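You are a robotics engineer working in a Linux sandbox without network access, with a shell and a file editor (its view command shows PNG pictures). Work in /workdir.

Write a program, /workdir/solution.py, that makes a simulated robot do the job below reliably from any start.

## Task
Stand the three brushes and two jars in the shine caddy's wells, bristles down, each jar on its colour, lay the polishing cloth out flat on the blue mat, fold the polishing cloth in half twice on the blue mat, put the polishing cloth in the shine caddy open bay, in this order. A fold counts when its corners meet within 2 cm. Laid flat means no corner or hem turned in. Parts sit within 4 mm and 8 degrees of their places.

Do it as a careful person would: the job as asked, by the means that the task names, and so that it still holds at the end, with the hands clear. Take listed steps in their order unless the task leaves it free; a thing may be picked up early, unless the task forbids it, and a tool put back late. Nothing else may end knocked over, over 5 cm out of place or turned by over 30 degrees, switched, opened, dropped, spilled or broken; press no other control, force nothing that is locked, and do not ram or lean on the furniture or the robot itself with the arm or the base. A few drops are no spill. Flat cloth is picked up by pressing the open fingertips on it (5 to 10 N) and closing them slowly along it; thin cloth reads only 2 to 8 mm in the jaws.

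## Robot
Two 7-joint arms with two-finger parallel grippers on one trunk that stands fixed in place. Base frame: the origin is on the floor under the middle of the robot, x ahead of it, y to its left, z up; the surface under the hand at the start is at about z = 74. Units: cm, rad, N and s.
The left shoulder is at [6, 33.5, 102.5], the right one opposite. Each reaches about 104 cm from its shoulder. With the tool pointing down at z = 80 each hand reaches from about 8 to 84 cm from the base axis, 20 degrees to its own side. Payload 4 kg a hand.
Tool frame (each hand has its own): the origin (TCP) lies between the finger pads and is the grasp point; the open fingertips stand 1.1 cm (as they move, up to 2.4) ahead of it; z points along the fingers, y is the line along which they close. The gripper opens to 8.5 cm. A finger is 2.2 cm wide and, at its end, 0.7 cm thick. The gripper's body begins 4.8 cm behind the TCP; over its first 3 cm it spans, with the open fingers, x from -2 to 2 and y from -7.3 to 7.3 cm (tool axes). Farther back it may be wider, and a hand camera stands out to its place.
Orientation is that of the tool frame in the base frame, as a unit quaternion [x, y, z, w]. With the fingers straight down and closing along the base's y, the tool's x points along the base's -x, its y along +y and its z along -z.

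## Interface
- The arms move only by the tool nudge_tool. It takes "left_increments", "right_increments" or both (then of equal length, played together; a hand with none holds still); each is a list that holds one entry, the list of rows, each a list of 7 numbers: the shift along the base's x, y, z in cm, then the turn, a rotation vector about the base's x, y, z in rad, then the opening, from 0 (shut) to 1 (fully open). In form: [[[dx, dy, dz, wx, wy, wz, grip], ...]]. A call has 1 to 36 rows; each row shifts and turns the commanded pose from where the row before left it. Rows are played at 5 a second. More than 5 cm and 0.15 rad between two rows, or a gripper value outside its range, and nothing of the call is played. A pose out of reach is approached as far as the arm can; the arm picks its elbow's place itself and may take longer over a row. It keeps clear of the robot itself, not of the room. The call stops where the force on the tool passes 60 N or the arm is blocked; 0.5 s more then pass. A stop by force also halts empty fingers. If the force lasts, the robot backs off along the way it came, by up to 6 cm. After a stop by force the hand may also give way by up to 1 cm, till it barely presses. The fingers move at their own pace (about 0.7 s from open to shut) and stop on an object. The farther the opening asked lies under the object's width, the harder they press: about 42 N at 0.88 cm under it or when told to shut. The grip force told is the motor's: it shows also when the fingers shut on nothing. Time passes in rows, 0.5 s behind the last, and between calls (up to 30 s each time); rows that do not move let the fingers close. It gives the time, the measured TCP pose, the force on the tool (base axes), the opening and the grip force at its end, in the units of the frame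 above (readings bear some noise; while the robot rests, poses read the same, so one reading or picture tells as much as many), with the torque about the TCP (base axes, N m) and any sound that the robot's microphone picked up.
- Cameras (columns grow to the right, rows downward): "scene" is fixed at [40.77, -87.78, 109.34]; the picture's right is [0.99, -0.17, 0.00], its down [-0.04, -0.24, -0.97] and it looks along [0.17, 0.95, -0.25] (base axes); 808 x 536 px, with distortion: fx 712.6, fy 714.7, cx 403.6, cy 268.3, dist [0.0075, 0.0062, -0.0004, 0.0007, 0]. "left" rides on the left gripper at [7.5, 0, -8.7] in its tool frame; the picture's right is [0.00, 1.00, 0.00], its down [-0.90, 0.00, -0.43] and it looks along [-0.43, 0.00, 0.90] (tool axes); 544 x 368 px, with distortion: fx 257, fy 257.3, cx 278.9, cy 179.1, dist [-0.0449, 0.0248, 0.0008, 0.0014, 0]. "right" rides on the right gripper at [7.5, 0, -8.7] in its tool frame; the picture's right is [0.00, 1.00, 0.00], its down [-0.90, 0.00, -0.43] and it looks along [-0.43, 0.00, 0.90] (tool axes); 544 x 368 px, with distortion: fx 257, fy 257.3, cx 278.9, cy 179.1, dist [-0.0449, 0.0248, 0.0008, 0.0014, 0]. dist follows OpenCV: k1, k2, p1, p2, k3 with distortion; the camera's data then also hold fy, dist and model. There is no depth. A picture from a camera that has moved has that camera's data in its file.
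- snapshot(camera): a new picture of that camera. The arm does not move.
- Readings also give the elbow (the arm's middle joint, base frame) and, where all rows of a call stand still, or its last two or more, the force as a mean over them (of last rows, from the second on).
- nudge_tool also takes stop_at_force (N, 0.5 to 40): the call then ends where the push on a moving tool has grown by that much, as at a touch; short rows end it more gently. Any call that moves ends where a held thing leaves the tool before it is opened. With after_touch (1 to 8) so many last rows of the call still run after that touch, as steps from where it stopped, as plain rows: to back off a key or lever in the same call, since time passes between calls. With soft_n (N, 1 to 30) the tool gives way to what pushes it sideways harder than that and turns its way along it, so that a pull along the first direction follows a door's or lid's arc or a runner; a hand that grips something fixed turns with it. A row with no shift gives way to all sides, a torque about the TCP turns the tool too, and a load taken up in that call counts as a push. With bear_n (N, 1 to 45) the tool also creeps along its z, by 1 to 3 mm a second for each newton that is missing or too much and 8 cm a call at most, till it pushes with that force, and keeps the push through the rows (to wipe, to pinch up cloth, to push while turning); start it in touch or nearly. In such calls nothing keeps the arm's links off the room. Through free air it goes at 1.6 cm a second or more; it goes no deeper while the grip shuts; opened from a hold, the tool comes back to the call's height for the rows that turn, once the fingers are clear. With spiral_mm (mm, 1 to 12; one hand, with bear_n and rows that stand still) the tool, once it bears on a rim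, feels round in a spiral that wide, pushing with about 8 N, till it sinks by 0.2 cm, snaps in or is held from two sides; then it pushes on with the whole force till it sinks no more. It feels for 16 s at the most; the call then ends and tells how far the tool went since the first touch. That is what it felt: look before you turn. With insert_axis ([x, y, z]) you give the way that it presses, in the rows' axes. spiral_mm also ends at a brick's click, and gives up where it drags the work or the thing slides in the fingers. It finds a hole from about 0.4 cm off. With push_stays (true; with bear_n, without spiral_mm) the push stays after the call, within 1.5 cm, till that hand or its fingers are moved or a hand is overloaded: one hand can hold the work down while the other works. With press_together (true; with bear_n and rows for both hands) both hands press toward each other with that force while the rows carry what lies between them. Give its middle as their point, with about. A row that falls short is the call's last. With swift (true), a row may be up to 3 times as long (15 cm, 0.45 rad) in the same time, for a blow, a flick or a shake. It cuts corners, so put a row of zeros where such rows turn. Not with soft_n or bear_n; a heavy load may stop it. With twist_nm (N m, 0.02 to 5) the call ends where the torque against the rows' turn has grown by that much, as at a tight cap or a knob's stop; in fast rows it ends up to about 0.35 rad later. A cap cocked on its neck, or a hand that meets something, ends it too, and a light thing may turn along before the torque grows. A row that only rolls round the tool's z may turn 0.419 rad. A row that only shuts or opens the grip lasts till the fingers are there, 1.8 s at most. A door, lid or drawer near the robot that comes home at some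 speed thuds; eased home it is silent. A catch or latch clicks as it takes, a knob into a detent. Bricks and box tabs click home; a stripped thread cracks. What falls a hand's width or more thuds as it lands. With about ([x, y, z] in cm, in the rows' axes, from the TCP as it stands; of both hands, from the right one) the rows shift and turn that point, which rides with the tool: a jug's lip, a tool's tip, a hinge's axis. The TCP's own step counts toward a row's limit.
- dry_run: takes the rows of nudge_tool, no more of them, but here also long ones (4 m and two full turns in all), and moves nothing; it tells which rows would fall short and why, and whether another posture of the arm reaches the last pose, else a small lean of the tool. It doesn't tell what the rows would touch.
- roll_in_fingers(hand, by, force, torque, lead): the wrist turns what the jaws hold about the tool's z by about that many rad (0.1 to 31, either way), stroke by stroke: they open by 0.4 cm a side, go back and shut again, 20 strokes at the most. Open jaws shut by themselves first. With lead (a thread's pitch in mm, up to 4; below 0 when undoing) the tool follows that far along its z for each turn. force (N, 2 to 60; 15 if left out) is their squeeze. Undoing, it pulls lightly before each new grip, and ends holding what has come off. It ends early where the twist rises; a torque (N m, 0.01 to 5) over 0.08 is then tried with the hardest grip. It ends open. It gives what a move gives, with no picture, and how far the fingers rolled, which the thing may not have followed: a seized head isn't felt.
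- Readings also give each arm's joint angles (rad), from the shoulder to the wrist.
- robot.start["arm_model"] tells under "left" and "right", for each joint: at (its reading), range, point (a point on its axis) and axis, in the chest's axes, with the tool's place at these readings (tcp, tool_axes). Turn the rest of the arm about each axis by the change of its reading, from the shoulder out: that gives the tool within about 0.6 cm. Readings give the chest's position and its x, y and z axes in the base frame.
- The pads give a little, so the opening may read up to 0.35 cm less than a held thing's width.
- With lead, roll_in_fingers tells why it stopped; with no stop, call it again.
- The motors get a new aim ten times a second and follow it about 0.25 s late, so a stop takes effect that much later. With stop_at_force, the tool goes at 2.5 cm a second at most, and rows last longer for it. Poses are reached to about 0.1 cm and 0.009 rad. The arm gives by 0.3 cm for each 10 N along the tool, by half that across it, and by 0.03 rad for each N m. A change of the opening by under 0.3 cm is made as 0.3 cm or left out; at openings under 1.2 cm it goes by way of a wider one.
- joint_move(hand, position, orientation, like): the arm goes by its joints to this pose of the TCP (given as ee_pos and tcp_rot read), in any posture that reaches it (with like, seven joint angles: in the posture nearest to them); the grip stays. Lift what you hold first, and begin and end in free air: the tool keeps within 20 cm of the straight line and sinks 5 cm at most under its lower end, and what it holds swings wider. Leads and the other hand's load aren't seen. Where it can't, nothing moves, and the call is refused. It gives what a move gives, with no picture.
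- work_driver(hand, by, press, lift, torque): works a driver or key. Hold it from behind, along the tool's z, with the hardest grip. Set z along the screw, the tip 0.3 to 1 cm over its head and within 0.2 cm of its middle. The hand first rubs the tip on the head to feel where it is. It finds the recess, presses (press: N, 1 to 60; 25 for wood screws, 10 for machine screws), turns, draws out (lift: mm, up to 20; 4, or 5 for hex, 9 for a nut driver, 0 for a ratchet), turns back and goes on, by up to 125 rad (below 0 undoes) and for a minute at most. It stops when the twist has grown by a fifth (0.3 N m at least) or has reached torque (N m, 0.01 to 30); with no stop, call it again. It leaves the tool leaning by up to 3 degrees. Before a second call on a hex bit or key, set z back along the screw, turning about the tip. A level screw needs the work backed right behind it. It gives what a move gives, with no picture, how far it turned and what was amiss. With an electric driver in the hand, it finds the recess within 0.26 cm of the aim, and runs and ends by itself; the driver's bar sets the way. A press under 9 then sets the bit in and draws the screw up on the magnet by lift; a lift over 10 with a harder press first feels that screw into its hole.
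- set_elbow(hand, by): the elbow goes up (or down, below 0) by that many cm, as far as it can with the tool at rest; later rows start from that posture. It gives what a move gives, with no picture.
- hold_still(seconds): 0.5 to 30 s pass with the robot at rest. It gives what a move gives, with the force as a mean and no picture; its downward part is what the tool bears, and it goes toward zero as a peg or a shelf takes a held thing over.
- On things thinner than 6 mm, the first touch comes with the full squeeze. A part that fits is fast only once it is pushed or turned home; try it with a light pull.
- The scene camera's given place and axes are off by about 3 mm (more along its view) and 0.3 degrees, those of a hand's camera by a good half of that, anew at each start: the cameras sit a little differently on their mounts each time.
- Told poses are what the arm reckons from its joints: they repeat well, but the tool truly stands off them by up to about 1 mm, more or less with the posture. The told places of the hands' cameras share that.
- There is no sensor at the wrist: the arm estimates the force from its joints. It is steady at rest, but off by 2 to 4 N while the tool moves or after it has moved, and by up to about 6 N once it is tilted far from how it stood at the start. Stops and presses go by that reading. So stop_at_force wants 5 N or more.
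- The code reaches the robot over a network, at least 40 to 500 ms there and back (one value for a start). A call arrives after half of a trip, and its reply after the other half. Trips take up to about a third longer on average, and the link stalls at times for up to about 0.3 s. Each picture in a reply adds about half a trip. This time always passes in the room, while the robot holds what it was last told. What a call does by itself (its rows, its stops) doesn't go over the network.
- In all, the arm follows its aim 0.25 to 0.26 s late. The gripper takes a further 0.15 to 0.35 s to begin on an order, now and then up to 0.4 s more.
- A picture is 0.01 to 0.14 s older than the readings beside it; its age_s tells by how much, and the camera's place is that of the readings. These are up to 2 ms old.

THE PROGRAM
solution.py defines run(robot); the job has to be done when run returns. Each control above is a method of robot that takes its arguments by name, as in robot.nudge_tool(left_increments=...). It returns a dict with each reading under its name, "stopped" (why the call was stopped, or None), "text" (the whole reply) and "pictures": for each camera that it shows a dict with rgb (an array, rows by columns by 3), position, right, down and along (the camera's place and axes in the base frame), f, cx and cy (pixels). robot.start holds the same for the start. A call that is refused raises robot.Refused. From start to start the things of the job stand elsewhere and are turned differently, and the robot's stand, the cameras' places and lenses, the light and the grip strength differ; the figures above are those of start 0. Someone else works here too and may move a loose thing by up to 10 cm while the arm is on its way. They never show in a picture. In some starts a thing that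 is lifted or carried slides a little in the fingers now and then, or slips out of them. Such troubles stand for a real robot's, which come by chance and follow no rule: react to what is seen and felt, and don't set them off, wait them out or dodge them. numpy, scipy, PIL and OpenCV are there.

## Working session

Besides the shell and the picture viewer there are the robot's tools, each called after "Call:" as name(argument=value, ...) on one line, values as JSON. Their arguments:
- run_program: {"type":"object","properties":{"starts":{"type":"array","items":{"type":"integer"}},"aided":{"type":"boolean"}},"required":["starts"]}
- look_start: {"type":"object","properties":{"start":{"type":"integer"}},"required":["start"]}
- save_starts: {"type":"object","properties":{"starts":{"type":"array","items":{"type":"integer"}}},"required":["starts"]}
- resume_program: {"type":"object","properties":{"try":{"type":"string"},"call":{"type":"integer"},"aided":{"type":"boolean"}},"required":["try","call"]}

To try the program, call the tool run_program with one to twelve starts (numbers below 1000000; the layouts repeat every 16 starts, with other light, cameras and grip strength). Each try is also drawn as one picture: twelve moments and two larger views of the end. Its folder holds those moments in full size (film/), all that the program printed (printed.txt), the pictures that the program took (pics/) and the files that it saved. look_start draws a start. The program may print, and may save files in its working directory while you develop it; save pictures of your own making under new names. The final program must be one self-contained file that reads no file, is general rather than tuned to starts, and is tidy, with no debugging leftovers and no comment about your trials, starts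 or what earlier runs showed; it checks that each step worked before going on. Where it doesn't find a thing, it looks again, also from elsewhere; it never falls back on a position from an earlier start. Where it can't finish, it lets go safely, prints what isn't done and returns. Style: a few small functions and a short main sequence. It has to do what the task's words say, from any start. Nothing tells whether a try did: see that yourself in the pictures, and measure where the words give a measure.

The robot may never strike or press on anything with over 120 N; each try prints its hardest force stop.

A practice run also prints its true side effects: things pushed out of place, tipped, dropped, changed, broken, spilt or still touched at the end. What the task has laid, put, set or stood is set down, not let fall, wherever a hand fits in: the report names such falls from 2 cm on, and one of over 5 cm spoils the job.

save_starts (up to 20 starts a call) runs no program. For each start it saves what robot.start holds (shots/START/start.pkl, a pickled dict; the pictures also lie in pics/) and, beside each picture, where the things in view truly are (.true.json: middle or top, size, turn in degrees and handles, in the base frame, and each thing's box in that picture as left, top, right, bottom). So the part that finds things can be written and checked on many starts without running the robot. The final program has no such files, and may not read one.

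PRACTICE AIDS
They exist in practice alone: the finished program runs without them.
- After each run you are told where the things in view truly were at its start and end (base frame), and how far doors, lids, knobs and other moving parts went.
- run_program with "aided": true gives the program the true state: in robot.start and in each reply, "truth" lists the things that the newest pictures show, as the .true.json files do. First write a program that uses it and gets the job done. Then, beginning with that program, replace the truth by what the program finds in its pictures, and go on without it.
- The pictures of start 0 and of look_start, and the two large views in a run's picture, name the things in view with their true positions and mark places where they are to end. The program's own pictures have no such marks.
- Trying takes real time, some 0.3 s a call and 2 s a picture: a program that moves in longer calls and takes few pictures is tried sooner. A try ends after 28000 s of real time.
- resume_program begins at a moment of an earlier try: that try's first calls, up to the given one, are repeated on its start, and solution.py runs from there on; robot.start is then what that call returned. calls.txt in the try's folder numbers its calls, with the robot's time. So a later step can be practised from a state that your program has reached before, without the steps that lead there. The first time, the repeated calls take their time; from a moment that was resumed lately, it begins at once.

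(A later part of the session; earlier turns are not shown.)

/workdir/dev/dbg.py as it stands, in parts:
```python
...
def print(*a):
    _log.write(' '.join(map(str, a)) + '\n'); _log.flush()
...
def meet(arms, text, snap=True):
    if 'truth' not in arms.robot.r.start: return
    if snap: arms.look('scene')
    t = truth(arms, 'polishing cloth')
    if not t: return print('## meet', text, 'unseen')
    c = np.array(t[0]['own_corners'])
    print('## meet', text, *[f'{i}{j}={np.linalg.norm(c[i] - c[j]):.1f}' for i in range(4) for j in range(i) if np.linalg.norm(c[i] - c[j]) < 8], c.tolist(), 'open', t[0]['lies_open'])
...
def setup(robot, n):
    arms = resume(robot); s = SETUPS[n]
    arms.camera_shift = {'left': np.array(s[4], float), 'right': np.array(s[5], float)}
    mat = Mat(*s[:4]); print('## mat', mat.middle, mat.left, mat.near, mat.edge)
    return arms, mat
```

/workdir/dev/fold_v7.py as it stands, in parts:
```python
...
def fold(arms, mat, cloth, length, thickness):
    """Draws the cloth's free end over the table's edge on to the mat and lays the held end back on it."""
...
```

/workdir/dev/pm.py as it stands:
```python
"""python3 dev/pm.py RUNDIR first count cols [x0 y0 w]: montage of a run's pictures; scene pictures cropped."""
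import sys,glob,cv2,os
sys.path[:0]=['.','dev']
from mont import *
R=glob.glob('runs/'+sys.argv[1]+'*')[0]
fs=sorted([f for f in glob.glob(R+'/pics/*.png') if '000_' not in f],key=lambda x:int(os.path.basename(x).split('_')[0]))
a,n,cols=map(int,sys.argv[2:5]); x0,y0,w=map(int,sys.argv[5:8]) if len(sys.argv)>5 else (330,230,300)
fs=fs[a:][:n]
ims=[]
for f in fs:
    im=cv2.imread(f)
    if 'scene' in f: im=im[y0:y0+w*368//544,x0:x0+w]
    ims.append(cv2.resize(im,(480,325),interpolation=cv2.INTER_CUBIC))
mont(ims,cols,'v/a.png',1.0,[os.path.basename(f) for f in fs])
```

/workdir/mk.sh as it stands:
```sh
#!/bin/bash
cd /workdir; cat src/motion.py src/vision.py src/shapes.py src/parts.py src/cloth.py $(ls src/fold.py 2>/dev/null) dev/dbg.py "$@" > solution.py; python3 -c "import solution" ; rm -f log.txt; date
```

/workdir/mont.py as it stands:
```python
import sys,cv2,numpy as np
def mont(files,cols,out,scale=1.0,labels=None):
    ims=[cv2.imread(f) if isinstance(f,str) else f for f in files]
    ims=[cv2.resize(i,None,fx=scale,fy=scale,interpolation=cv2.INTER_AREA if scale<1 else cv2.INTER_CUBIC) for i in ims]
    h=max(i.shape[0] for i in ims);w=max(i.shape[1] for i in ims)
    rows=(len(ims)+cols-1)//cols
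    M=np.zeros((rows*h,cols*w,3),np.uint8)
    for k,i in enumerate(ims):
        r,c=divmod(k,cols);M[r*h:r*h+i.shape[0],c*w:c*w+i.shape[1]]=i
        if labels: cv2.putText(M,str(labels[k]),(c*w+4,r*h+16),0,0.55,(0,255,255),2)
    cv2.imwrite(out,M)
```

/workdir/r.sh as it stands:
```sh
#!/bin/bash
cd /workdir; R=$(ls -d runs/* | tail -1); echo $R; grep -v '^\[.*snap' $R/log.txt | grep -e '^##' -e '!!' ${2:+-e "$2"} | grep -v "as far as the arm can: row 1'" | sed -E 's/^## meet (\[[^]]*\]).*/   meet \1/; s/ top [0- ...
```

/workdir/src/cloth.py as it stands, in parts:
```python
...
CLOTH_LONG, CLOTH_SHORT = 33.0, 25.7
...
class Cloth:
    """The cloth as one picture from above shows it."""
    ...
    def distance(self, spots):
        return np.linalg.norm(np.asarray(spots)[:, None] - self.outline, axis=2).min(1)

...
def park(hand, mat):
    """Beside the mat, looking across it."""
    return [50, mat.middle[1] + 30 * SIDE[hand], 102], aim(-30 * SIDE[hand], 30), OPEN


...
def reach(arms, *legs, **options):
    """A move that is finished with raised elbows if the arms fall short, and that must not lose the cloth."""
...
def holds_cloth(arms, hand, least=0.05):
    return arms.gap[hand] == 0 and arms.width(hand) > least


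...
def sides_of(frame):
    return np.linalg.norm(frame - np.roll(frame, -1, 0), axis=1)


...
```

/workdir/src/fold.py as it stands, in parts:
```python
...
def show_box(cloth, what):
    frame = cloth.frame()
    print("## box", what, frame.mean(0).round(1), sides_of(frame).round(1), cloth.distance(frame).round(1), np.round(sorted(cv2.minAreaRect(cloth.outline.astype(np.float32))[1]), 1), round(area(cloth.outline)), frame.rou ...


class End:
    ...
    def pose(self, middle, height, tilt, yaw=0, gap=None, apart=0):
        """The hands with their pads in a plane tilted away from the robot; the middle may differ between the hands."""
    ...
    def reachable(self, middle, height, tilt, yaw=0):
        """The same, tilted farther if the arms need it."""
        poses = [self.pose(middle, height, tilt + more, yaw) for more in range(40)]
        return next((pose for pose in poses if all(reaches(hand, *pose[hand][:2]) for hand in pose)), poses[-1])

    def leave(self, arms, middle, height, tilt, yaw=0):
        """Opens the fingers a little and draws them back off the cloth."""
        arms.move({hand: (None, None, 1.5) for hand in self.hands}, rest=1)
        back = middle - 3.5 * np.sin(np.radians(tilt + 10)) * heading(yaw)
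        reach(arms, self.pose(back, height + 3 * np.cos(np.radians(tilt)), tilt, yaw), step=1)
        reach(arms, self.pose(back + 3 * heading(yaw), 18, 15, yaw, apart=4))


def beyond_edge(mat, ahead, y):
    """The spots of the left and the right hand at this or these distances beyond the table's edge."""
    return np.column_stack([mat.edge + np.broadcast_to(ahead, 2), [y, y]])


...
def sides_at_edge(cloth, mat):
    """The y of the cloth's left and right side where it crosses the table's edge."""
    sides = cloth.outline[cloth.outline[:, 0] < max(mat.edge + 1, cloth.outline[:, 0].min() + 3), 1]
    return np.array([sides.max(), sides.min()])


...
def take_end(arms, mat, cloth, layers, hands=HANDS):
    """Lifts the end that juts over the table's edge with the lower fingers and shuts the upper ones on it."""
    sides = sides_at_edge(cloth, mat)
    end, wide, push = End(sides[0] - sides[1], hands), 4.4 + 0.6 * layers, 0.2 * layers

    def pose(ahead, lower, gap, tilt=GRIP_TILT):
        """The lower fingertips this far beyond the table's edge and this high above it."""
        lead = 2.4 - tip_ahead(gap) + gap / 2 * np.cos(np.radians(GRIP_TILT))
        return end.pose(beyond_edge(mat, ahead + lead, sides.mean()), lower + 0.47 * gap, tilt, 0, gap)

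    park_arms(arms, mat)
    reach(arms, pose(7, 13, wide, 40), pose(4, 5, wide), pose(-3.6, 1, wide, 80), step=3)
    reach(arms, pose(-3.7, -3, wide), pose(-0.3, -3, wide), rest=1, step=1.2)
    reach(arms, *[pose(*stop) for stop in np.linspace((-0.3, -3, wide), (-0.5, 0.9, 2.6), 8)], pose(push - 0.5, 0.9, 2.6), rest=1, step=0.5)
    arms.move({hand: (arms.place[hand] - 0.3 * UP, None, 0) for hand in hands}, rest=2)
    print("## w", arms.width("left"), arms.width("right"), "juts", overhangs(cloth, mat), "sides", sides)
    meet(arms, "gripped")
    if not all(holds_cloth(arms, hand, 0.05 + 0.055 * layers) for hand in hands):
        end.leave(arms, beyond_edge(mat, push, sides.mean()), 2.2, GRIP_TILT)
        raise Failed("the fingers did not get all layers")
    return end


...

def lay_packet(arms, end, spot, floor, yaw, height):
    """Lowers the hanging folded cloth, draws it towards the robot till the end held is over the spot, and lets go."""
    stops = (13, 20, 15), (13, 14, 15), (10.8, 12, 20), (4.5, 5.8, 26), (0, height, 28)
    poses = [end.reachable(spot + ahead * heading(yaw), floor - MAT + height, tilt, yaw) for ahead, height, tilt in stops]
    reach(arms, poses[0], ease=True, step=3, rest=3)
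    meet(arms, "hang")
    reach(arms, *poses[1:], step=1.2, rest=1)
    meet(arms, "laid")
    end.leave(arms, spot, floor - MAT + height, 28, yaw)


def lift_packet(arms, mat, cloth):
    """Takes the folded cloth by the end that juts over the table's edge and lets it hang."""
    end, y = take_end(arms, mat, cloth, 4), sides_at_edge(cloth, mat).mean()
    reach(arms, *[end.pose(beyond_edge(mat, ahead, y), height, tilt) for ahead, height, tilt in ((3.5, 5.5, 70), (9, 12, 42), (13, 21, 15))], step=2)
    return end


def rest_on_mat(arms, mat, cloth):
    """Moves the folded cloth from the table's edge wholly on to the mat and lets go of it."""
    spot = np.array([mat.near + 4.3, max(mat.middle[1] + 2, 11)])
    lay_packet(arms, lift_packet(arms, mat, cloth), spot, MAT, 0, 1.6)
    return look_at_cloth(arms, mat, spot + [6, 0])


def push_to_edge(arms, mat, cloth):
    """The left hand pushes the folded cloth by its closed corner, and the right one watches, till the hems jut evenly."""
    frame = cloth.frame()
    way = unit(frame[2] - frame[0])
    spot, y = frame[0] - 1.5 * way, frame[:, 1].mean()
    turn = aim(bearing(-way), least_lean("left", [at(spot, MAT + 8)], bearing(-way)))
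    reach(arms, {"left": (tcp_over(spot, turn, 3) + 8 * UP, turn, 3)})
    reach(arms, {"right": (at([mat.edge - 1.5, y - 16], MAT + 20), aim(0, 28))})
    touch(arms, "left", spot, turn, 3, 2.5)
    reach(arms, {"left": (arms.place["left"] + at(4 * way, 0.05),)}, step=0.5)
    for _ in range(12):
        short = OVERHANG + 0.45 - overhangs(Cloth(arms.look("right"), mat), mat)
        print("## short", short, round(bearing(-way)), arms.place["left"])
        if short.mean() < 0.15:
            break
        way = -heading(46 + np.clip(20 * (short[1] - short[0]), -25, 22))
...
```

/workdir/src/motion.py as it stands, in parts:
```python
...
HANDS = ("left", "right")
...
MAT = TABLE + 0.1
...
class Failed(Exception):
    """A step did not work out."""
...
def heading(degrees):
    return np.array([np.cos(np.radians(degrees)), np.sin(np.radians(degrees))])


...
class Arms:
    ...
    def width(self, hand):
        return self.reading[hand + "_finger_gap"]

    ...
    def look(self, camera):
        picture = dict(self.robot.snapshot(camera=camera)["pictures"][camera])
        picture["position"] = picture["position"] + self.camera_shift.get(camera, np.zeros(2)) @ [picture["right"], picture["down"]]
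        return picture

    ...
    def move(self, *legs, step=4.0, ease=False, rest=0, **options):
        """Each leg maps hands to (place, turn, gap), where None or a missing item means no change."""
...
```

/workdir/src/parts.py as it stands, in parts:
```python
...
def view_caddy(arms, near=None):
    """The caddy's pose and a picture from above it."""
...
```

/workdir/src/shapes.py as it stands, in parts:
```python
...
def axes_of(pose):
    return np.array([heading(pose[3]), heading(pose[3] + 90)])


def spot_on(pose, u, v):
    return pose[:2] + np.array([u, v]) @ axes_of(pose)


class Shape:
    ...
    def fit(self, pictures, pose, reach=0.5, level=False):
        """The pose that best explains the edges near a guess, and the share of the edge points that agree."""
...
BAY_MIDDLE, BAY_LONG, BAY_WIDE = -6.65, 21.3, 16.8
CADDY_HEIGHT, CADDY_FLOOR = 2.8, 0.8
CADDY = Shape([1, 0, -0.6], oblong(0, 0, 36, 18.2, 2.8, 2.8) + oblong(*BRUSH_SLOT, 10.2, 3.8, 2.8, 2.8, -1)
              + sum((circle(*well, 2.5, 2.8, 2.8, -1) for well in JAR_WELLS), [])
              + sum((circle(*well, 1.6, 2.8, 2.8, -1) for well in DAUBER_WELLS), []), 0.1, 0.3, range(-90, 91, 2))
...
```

View /workdir/v/a.png

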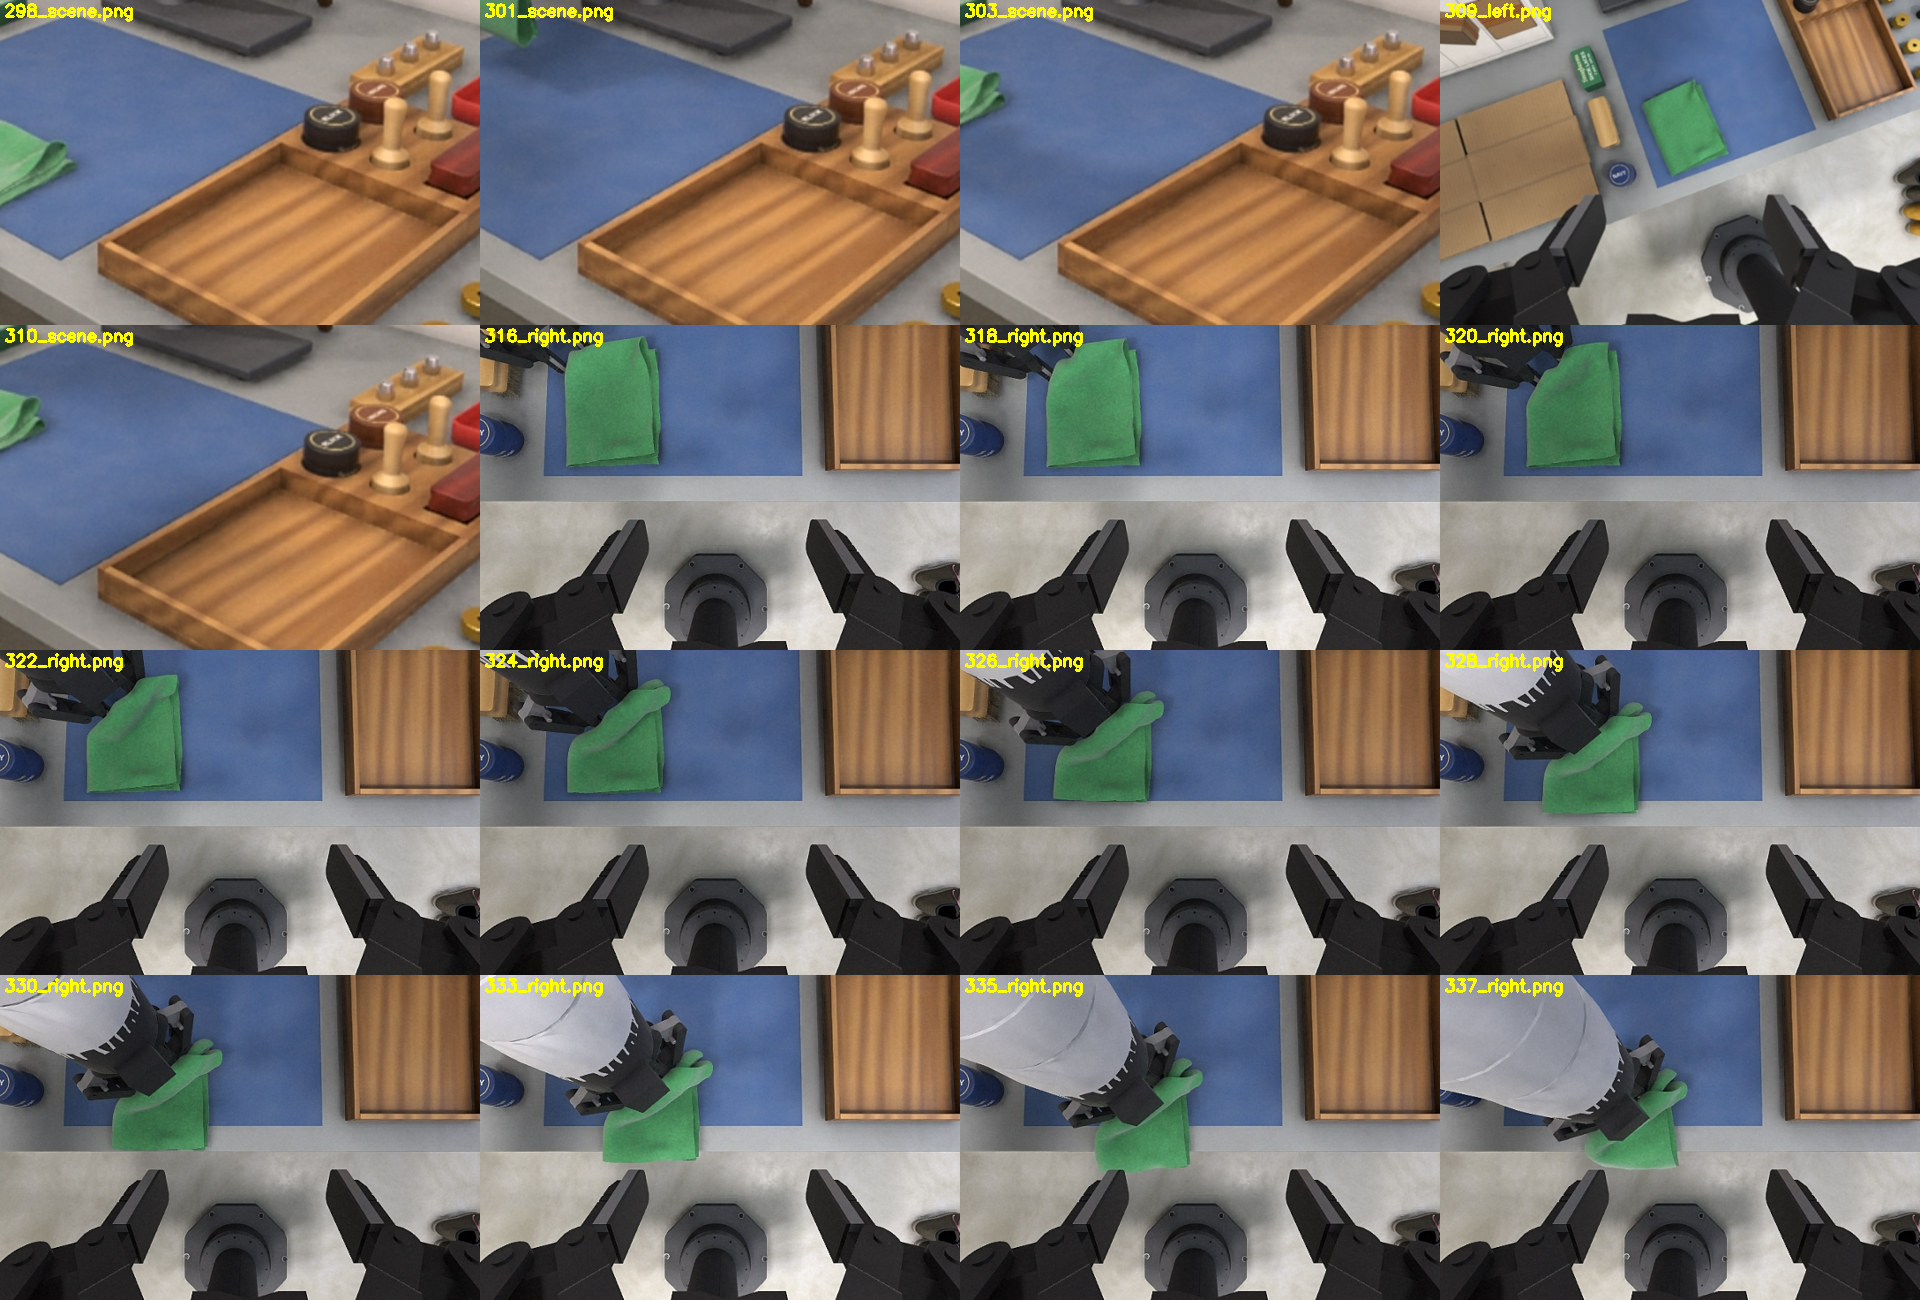

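```bash
cd /workdir; ls -t dev/e*.py | head -14 | tr '\n' ' '; for f in 44 45 46 47 48; do echo "--- e$f"; cat dev/e$f.py | grep -v -E 'arms = resume|mat = Mat|camera_shift|^$' | cut -c1-170; done; for r in 089 090 091 092 093 094 095 096 097 098 099 100 101 102; do echo "$r: $(grep -E '^## (meet|w )' runs/$r*/log.txt | sed -E 's/\[\[.*//; s/## (meet )?//' | tr '\n' ';' | cut -c1-330)"; done
```

```text
dev/e53.py dev/e52.py dev/e49.py dev/e51.py dev/e50.py dev/e48.py dev/e47.py dev/e46.py dev/e45.py dev/e44.py dev/e43.py dev/e42.py dev/e41.py dev/e40.py --- e44
def run(robot):
    cloth = Cloth(arms.look('left'), mat)
    meet(arms, 'rest'); show_box(cloth, 'rest')
    end = take_packet(arms, cloth)
    spot = np.array([58, 5.])
    lay_packet(arms, end, spot, MAT, 0, 2.2, 28)
    end.leave(arms, spot, 2.2, 28)
    see(arms, mat, 'end')
--- e45
def run(robot):
    cloth = Cloth(arms.look('left'), mat)
    frame = cloth.frame()
    reach(arms, {'left': park('left', mat)})
    hand, G = 'right', 7.6
    spot, turn = frame[2] + 2.3 * heading(45), aim(45, 0)
    reach(arms, {hand: (tcp_over(spot, turn, G) + 7 * UP, turn, G)})
    touch(arms, hand, spot, turn, G, 2)
    arms.look(hand)
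    start = arms.place[hand]
    for gap in (5.5, 4.5, 3.5, 2.5, 1.5, 0):
        arms.move({hand: (start - 0.25 * UP - (tip_ahead(G) - tip_ahead(gap)) * 0.8 * UP, None, gap)}, rest=1)
        arms.look(hand)
        if gap in (3.5, 0): meet(arms, 'closing')
    print('## w', arms.width('left'), arms.width('right'))
    reach(arms, {hand: (arms.place[hand] + [1, 1, 5],)}, step=1)
    arms.look(hand)
    meet(arms, 'lifted')
--- e46
def run(robot):
    cloth = Cloth(arms.look('left'), mat)
    frame = cloth.frame()
    spot = frame[1] + 4.0 * unit(frame[0] - frame[1]) - [0, 1.0]
    pinch_rim(arms, {"left": (spot, aim(0, 0, -9))}, heading(-90), 3.4, 0.156)
    meet(arms, 'pinched')
    start = arms.place['left'] - 0.7 * UP
    reach(arms, {'left': (start,)}, {'left': (start + [-3.8, 5.5, 0],)}, step=0.6)
    meet(arms, 'half')
    reach(arms, {'left': (start + [-7.6, 11, 0],)}, step=0.6)
    meet(arms, 'dragged')
    let_go(arms, ['left'], 2.6)
    cloth = look_from_edge(arms, mat, 12)
    meet(arms, 'end'); show_box(cloth, 'end')
--- e47
def run(robot):
    cloth = Cloth(arms.look('left'), mat)
    frame, rim = cloth.frame(), cloth.outline
    def hem(y): return np.array([rim[np.abs(rim[:, 1] - y) < 1.5, 0].min(), y])
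    reach(arms, {'left': park('left', mat)})
    if MODE == 'hem':
        reach(arms, {'right': (at(frame[2], MAT + 15), aim(-30, 10), 4)})
        pinch_rim(arms, {'right': (hem(frame[2, 1] + 1.9) + [1.5, 0], aim(-90, 0, 7))}, heading(0), 4.2, 0.12)
    else:
        G = 8.4
        spot, turn = frame[2] + 2.9 * heading(45), aim(45, 0)
        reach(arms, {'right': (tcp_over(spot, turn, G) + 7 * UP, turn, G)})
        touch(arms, 'right', spot, turn, G, 2)
        start = arms.place['right']
        arms.move(*[{'right': (start - 0.25 * UP - (tip_ahead(G) - tip_ahead(gap)) * 0.8 * UP, None, gap)} for gap in (*np.arange(7.5, 1, -0.7), 0)], rest=1)
        print('## w', arms.width('right'))
        reach(arms, {'right': (arms.place['right'] + 1.5 * UP,)})
    arms.look('right')
    meet(arms, 'right')
    pinch_rim(arms, {'left': (hem(frame[1, 1] - 1.7) + [1.2, 0], aim(-90, 48, 3))}, heading(0), 3.6, 0.05)
    meet(arms, 'left')
    tips = {hand: fingertips(arms, hand)[:2] - [0, 0.15 * SIDE[hand]] for hand in HANDS}
    turns = dict(arms.turn)
    def pose(ahead, height, tilt):
        return {hand: tips_at(at(tips[hand] + [ahead, 0], MAT + height), Rotation.from_euler('y', -tilt, degrees=True) * turns[hand]) for hand in HANDS}
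    reach(arms, pose(0.5, 4, 5), pose(6, 13, 10), pose(14, 20, 15), step=2, rest=3)
    meet(arms, "hang")
    reach(arms, pose(14, 14, 15), pose(11, 12, 15), pose(4.5, 5.8, 20), pose(0, 1.5, 20), step=1.2, rest=1)
    meet(arms, "laid")
    let_go(arms, HANDS, 3)
    cloth = see(arms, mat, 'end')
    corner = cloth.frame()[2]
    pat(arms, {'right': [corner + d * heading(45) for d in (4, 2.7, 1.4)]})
    see(arms, mat, 'pat')
--- e48
def run(robot):
    cloth = Cloth(arms.look('left'), mat)
    frame = cloth.frame()
    spot = frame[[0, 3]].mean(0) + [2.0, 0.8]
    turn = aim(0, 5)
    reach(arms, {'left': (tcp_over(spot, turn, 8) + 8 * UP, turn, 8)})
    touch(arms, 'left', spot, turn, 8, 2)
    start = arms.place['left'] + 0.08 * UP
    for d in (2, 3.5, 5.5, 9):
        reach(arms, {'left': (start - [d, 0, 0],)}, step=0.5)
        meet(arms, f'pushed {d}')
    reach(arms, {'left': (arms.place['left'] + [1.5, 0, 0],)}, {'left': (arms.place['left'] + [1.5, 0, 8],)})
    cloth = look_from_edge(arms, mat, 3)
    meet(arms, 'end'); show_box(cloth, 'end')
089: rest 10=0.6 20=1.5 21=1.1 30=0.9 31=1.0 32=1.3 ;touch 10=0.6 20=1.4 21=1.0 30=0.7 31=0.9 32=1.2 ;w [0.32, 0.32];regripped 10=0.3 20=2.8 21=2.5 30=3.3 31=3.1 32=0.7 ;hang 10=5.5 32=0.5 ;laid 10=0.6 32=0.7 ;end 10=0.6 32=0.8 ;
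090: w 0.4 0.72;closed 10=0.9 20=1.3 21=0.7 30=2.0 31=1.9 32=1.4 ;hang 32=1.9 ;laid 10=6.7 32=2.1 ;end 10=6.8 32=1.3 ;
091: closing 10=1.5 20=2.5 21=1.0 30=2.1 31=1.0 32=1.1 ;closing 10=1.1 20=2.0 21=1.1 30=1.7 31=1.1 32=1.1 ;w 8.52 0.6;lifted 10=1.2 20=2.0 21=0.9 30=1.8 31=1.1 32=1.0 ;
092: touch 10=0.6 20=1.5 21=1.1 30=0.9 31=1.0 32=1.3 ;w [0.12];
093: touch 10=0.6 20=1.5 21=1.1 30=0.9 31=1.0 32=1.3 ;w [0.6];pinched 10=0.6 20=1.9 21=1.8 30=1.5 31=1.6 32=1.1 ;half 10=0.5 20=3.1 21=3.0 30=2.7 31=2.7 32=1.2 ;dragged 10=0.5 20=3.0 21=2.9 30=2.5 31=2.6 32=1.4 ;end 10=0.5 20=3.0 21=2.9 30=2.5 31=2.5 32=1.4 ;
094: touch 10=0.6 20=1.4 21=1.0 30=0.7 31=0.9 32=1.3 ;w [0.32];right 10=0.3 20=3.2 21=2.9 30=3.1 31=2.9 32=0.4 ;touch 10=0.3 20=3.2 21=2.9 30=3.2 31=2.9 32=0.4 ;w [0.44];left 10=0.3 20=3.2 21=3.0 30=3.2 31=3.0 32=0.4 ;hang 10=0.7 32=0.4 ;laid 10=1.9 21=6.4 31=6.6 32=0.4 ;end 10=1.9 21=7.3 31=7.4 32=1.4 ;
095: w 0.64;right 10=0.3 20=1.2 21=0.9 30=1.3 31=1.0 32=1.1 ;touch 10=0.4 20=1.2 21=0.8 30=1.4 31=1.0 32=1.1 ;w [0.28];left 10=0.3 20=1.2 21=0.9 30=1.4 31=1.1 32=1.1 ;hang 10=0.5 20=1.2 21=0.8 30=1.4 31=1.0 32=1.1 ;laid 10=0.3 20=1.2 21=0.9 30=1.4 31=1.1 32=1.2 ;end 10=1.8 20=2.5 21=1.0 30=2.1 31=1.0 32=0.9 ;
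096: pushed 2 10=0.6 20=1.5 21=1.2 30=0.9 31=1.0 32=1.1 ;pushed 3.5 10=0.6 20=1.4 21=1.1 30=0.9 31=1.1 32=1.2 ;pushed 5.5 10=0.6 20=1.4 21=1.1 30=0.9 31=1.0 32=1.1 ;pushed 9 10=0.6 20=1.5 21=1.2 30=1.0 31=1.1 32=1.2 ;end 10=0.6 20=1.5 21=1.2 30=1.0 31=1.1 32=1.3 ;
097: pushed 10=0.6 20=1.5 21=1.1 30=0.9 31=1.0 32=1.3 ;pushed 10=0.6 20=1.4 21=1.1 30=0.9 31=1.1 32=1.2 ;pushed 10=0.6 20=1.4 21=1.1 30=0.9 31=1.0 32=1.1 ;pushed 10=0.6 20=1.3 21=1.0 30=0.8 31=1.1 32=1.2 ;pushed 10=0.4 20=1.1 21=0.9 30=1.1 31=1.3 32=1.4 ;pushed 10=0.3 20=1.3 21=1.2 30=1.5 31=1.5 32=1.7 ;pushed 10=0.7 20=1.6 21=1.2 30
098: touch 10=0.6 20=1.4 21=1.1 30=0.9 31=1.1 32=1.2 ;dragged 1 10=0.6 20=1.5 21=1.2 30=0.9 31=1.1 32=1.1 ;dragged 3 10=0.7 20=1.5 21=1.1 30=0.9 31=1.1 32=1.0 ;dragged 8.2 10=1.0 20=1.5 21=0.9 30=1.8 31=1.7 32=1.1 ;end 10=0.9 20=1.4 21=0.9 30=1.7 31=1.8 32=1.2 ;
099: touch 10=0.6 20=1.4 21=1.1 30=0.9 31=1.1 32=1.2 ;dragged 1 10=0.6 20=1.4 21=1.1 30=0.9 31=1.0 32=1.1 ;dragged 3 10=0.6 20=1.5 21=1.1 30=0.9 31=1.1 32=1.1 ;dragged 8.2 10=0.8 20=1.6 21=1.1 30=1.9 31=1.8 32=1.0 ;end 10=0.9 20=1.6 21=1.1 30=2.3 31=2.2 32=1.3 ;
100: touch 10=0.6 20=1.4 21=1.1 30=0.9 31=1.0 32=1.3 ;dragged 3 10=0.8 20=1.5 21=1.1 30=1.1 31=1.2 32=0.9 ;dragged 5.5 10=0.9 20=1.6 21=1.0 30=1.8 31=1.8 32=1.2 ;dragged 8.2 10=1.0 20=1.6 21=1.0 30=2.5 31=2.6 32=1.8 ;end 10=1.0 20=1.5 21=0.9 30=2.4 31=2.5 32=1.7 ;
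101: dragged 4 10=0.6 20=1.5 21=1.1 30=0.9 31=1.0 32=1.2 ;dragged 6.5 10=0.7 20=1.5 21=1.2 30=0.8 31=1.1 32=1.3 ;dragged 9 10=0.9 20=1.5 21=1.2 30=0.8 31=1.1 32=1.2 ;dragged 12 10=0.8 20=1.6 21=1.1 30=0.9 31=1.0 32=1.2 ;dragged 14.5 10=0.8 20=1.6 21=1.1 30=0.9 31=1.1 32=1.3 ;end 10=0.8 20=1.6 21=1.1 30=0.9 31=1.1 32=1.3 ;
102: pushed 10=0.6 20=1.5 21=1.1 30=0.9 31=1.0 32=1.2 ;pushed 10=0.7 20=1.6 21=1.2 30=0.9 31=1.1 32=1.2 ;pushed 10=0.8 20=1.6 21=1.2 30=0.9 31=1.0 32=1.1 ;pushed 10=0.8 20=1.7 21=1.2 30=0.9 31=1.1 32=1.2 ;pushed 10=0.8 20=1.7 21=1.2 30=1.0 31=1.1 32=1.1 ;pushed 10=0.8 20=1.6 21=1.1 30=0.9 31=1.1 32=1.1 ;pushed 10=0.8 20=1.7 21=1.2 30
```

```bash
cd /workdir; cp src/fold.py dev/fold_v11.py; python3 - <<'E'
f=open('src/fold.py').read()
a=f.index('def lay_packet')
f=f[:a]+'''def lay_packet(arms, end, spot, floor, yaw, height):
    """Lowers the hanging folded cloth and draws it towards the robot till the end held is over the spot."""
    stops = (13, 20, 15), (13, 14, 15), (10.8, 12, 20), (4.5, 5.8, 26), (0, height, 28)
    poses = [end.reachable(spot + ahead * heading(yaw), floor - MAT + height, tilt, yaw) for ahead, height, tilt in stops]
    reach(arms, poses[0], ease=True, step=3, rest=3)
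    meet(arms, "hang")
    reach(arms, *poses[1:], step=1.2, rest=1)
    meet(arms, "laid")


def rest_on_mat(arms, mat, cloth):
    """Moves the folded cloth from the table's edge wholly on to the mat, lets it rest there and takes it up again."""
    end, y = take_end(arms, mat, cloth, 4), sides_at_edge(cloth, mat).mean()
    reach(arms, *[end.pose(beyond_edge(mat, ahead, y), height, tilt) for ahead, height, tilt in ((3.5, 5.5, 70), (9, 12, 42), (13, 21, 15))], step=2)
    spot = np.array([mat.near + 4.3, mat.middle[1] + 2])
    lay_packet(arms, end, spot, MAT, 0, 1.4)
    arms.move({hand: (None, None, 1.6) for hand in HANDS}, rest=12)
    meet(arms, "rest")
    arms.move({hand: (None, None, 0) for hand in HANDS}, rest=2)
    print("## w", arms.width("left"), arms.width("right"))
    if not end.is_held(arms, 4):
        end.leave(arms, spot, 1.4, 28)
        raise Failed("the fingers did not get all layers")
    reach(arms, end.pose(spot + [4, 0], 9, 24), end.pose(spot + [10, 0], 22, 15), step=2)
    return end


def lay_in_bay(arms, mat, end, caddy):
    """Carries the hanging folded cloth over the caddy and lays it in the open bay."""
    reach(arms, end.reachable(spot_on(caddy, BAY_MIDDLE + 8, 0), 25, 15, caddy[3]), ease=True, step=3, rest=1)
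    pictures = [arms.look(camera) for camera in ("right", "left", "scene")]
    for picture in pictures:
        seen, agreement = CADDY.fit([picture], caddy, 0.6)
        print("## caddy again", seen - caddy, agreement)
    spot, floor = spot_on(caddy, BAY_MIDDLE - 4.8, 0), caddy[2] + CADDY_FLOOR
    lay_packet(arms, end, spot, floor, caddy[3], 2.2)
    end.leave(arms, spot, floor - MAT + 2.2, 28, caddy[3])


def has_size(cloth, long, short):
    """Whether the outline is a clean oblong of about this size, as it is where the folded layers cover each other."""
    frame = cloth.frame()
    excess = sides_of(frame) - [long, short, long, short]
    return -1.8 < excess.min() and excess.max() < 1.35 and cloth.distance(frame).max() < 1.8


def lies_in_bay(arms, mat, caddy):
    reach(arms, {"left": park("left", mat)})
    caddy, picture = view_caddy(arms, caddy)
    cloth = Cloth(picture, mat, caddy[2] + CADDY_FLOOR + 0.6)
    inside = (cloth.outline - spot_on(caddy, BAY_MIDDLE, 0)) @ axes_of(caddy).T
    print("## in bay", inside.min(0), inside.max(0))
    meet(arms, "bay"); show_box(cloth, "bay")
    return np.all(np.abs(inside) < [BAY_LONG / 2 + 0.5, BAY_WIDE / 2 + 0.5]) and has_size(cloth, CLOTH_LONG / 2, CLOTH_SHORT / 2)
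'''
f=f.replace('''    def leave(self, arms''','''    def is_held(self, arms, layers):
        return all(holds_cloth(arms, hand, 0.05 + 0.055 * layers) for hand in self.hands)

    def leave(self, arms''')
f=f.replace('''    if not all(holds_cloth(arms, hand, 0.05 + 0.055 * layers) for hand in hands):''','''    if not end.is_held(arms, layers):''')
open('src/fold.py','w').write(f)
E
cat > dev/e53.py <<'E'

def run(robot):
    arms, mat = setup(robot, 43)
    cloth = Cloth(arms.look('left'), mat)
    caddy = view_caddy(arms)[0]
    lay_in_bay(arms, mat, rest_on_mat(arms, mat, cloth), caddy)
    print('## ok', lies_in_bay(arms, mat, caddy))
E
./mk.sh dev/e53.py
```

```text
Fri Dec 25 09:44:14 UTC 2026
```

Call:
resume_program(try="103_start43", call=246, aided=true)

```text
start 43: the program ran to its end; ended at 576 s after 35 calls; force stops 0; side effects: none; picture: runs/106_start43/film.png
truly, at the start (base frame, cm): black cream jar middle [65.2, -23.6, 76.9], turned 0.0 degrees; brown cream jar middle [57.4, -23.6, 76.9], turned 0.0 degrees; dauber brush middle [71.8, -23.3, 78.7], turned -90.0 degrees; dauber brush middle [71.8, -31.3, 78.7], turned -90.0 degrees; shine brush middle [61.2, -31.3, 76.8], turned 0.0 degrees; polishing cloth middle [78.1, -6.7, 76.0], its own corners [[73.6, 1.3, 74.2], [69.3, -7.7, 74.5], [84.9, -9.8, 74.2], [84.1, 0.9, 74.3]], 24% lying open; blue mat top [70.8, 3.0, 74.1], turned -90.0 degrees; shine caddy open bay top [64.3, -27.3, 74.8], turned 0.0 degrees; navy cream jar middle [57.3, 26.3, 76.1], turned -90.0 degrees; suede brush middle [68.3, 26.3, 76.0], turned -2.0 degrees; thumb nut middle [55.8, -41.2, 74.7], turned -90.0 degrees; spacer middle [55.8, -46.8, 75.7], turned -90.0 degrees; thumb nut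 middle [62.0, -41.2, 74.7], turned -90.0 degrees; spacer middle [62.0, -46.8, 75.7], turned -90.0 degrees; thumb nut middle [68.2, -41.2, 74.7], turned -90.0 degrees; sole brush middle [56.3, -56.5, 76.0], turned -88.0 degrees
truly, at the end (base frame, cm): black cream jar middle [78.5, -21.7, 76.9], turned 0.0 degrees; brown cream jar middle [85.6, -21.7, 76.9], turned 0.0 degrees; dauber brush middle [78.4, -27.5, 78.7], turned -90.0 degrees; dauber brush middle [85.7, -27.5, 78.7], turned -90.0 degrees; shine brush middle [82.0, -33.3, 76.8], turned 0.0 degrees; polishing cloth middle [64.3, -27.1, 75.3], its own corners [[56.2, -33.8, 74.9], [57.2, -34.0, 75.5], [57.8, -33.2, 75.6], [57.6, -33.4, 75.7]], 27% lying open; blue mat top [70.8, 3.0, 74.1], turned -90.0 degrees; shine caddy open bay top [64.3, -27.3, 74.8], turned 0.0 degrees; shine caddy middle [71.0, -27.3, 75.4], turned 0.0 degrees; thumb nut middle [68.2, -41.2, 74.7], turned -90.0 degrees; thumb nut middle [62.0, -41.2, 74.7], turned -90.0 degrees; navy cream jar middle [57.3, 26.3, 76.1], turned -90.0 degrees; thumb nut middle [74.4, -41.2, 74.7], turned -90.0 degrees; thumb nut middle [55.8, -41.2, 74.7], turned -90.0 degrees; brown carton right bottom flap middle [58.3, 40.5, 74.5], turned to -0.0 degrees (shut 90.0, open 0.0); spacer middle [68.2, -46.8, 75.7], turned -90.0 degrees
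truly, parts that move: brown carton right bottom flap turns from 90 (shut) to 0 (open) degrees: -0 at the start, -0 to -0 on the way, -0 at the end; brown carton back bottom flap turns from 90 (shut) to 0 (open) degrees: 0 at the start, 0 to 0 on the way, 0 at the end; brown carton right wall turns from 90 (shut) to 0 (open) degrees: 2 at the start, 2 to 2 on the way, 2 at the end; brown carton back wall turns from 90 (shut) to 0 (open) degrees: 178 at the start, 178 to 178 on the way, 178 at the end
```

```bash
cd /workdir; ./r.sh 50; python3 dev/pm.py 106 -12 12 4 150 130 520
```

```text
runs/106_start43
## mat [70.95  3.  ] 20.8 52.6 48.75
## caddy [ 70.94 -27.27  74.14   0.07] 0.57
## w 0.44 0.4 juts [2.1 1.4] sides [ 6.7 -6.1]
## meet gripped 10=0.4 20=1.2 21=0.9 30=0.9 31=0.7 32=0.2 [[47.7, -5.9, 76.3], [48.1, -5.8, 76.4], [48.3, -4.9, 76.3], [48.2, -5.1, 76.4]] open 0.25
## meet hang 10=0.6 20=1.3 21=1.0 30=1.1 31=0.8 32=0.2 [[69.3, -1.3, 96.0], [69.6, -1.2, 95.5], [69.7, -0.2, 95.4], [69.7, -0.4, 95.5]] open 0.06
## meet laid 10=0.6 20=1.2 21=0.9 30=1.0 31=0.7 32=0.2 [[56.0, -1.3, 77.2], [56.4, -1.2, 76.8], [56.5, -0.3, 76.7], [56.5, -0.5, 76.8]] open 0.24
## meet rest 10=0.6 20=1.2 21=0.8 30=1.0 31=0.5 32=0.4 [[55.5, -1.3, 76.9], [56.1, -1.2, 76.9], [56.3, -0.4, 76.7], [56.3, -0.7, 76.9]] open 0.25
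## w 0.44 0.4
## caddy again [ 0.01  0.03  0.03 -0.06] 0.4540540540540541
## caddy again [ 0.13 -0.21  0.09 -0.09] 0.3945945945945946
## caddy again [-0.99 -0.98  0.96  0.04] 0.37567567567567567
## meet hang 10=0.2 20=1.1 21=1.0 30=0.7 31=0.5 32=0.4 [[72.0, -33.5, 96.8], [72.2, -33.5, 96.7], [72.3, -32.6, 96.3], [72.3, -33.0, 96.5]] open 0.07
## meet laid 10=0.2 20=1.1 21=0.9 30=0.7 31=0.5 32=0.4 [[58.6, -33.6, 78.8], [58.8, -33.5, 78.7], [59.0, -32.7, 78.4], [58.9, -33.0, 78.6]] open 0.24
## caddy [ 70.98 -27.28  74.16   0.02] 0.59
## in bay [-8.48 -6.62] [8.42 6.88]
## meet bay 10=1.2 20=1.8 21=1.0 30=1.7 31=0.7 32=0.3 [[56.2, -33.8, 74.9], [57.2, -34.0, 75.5], [57.8, -33.2, 75.6], [57.6, -33.4, 75.7]] open 0.27
## box bay [ 64.4 -27.1] [16.3 12.9 16.3 12.9] [0.4 0.  0.5 0.7] [13.1 16.6] 210 [[72.4, -20.3], [56.0, -21.1], [56.5, -34.0], [72.8, -33.2]]
## ok True
```

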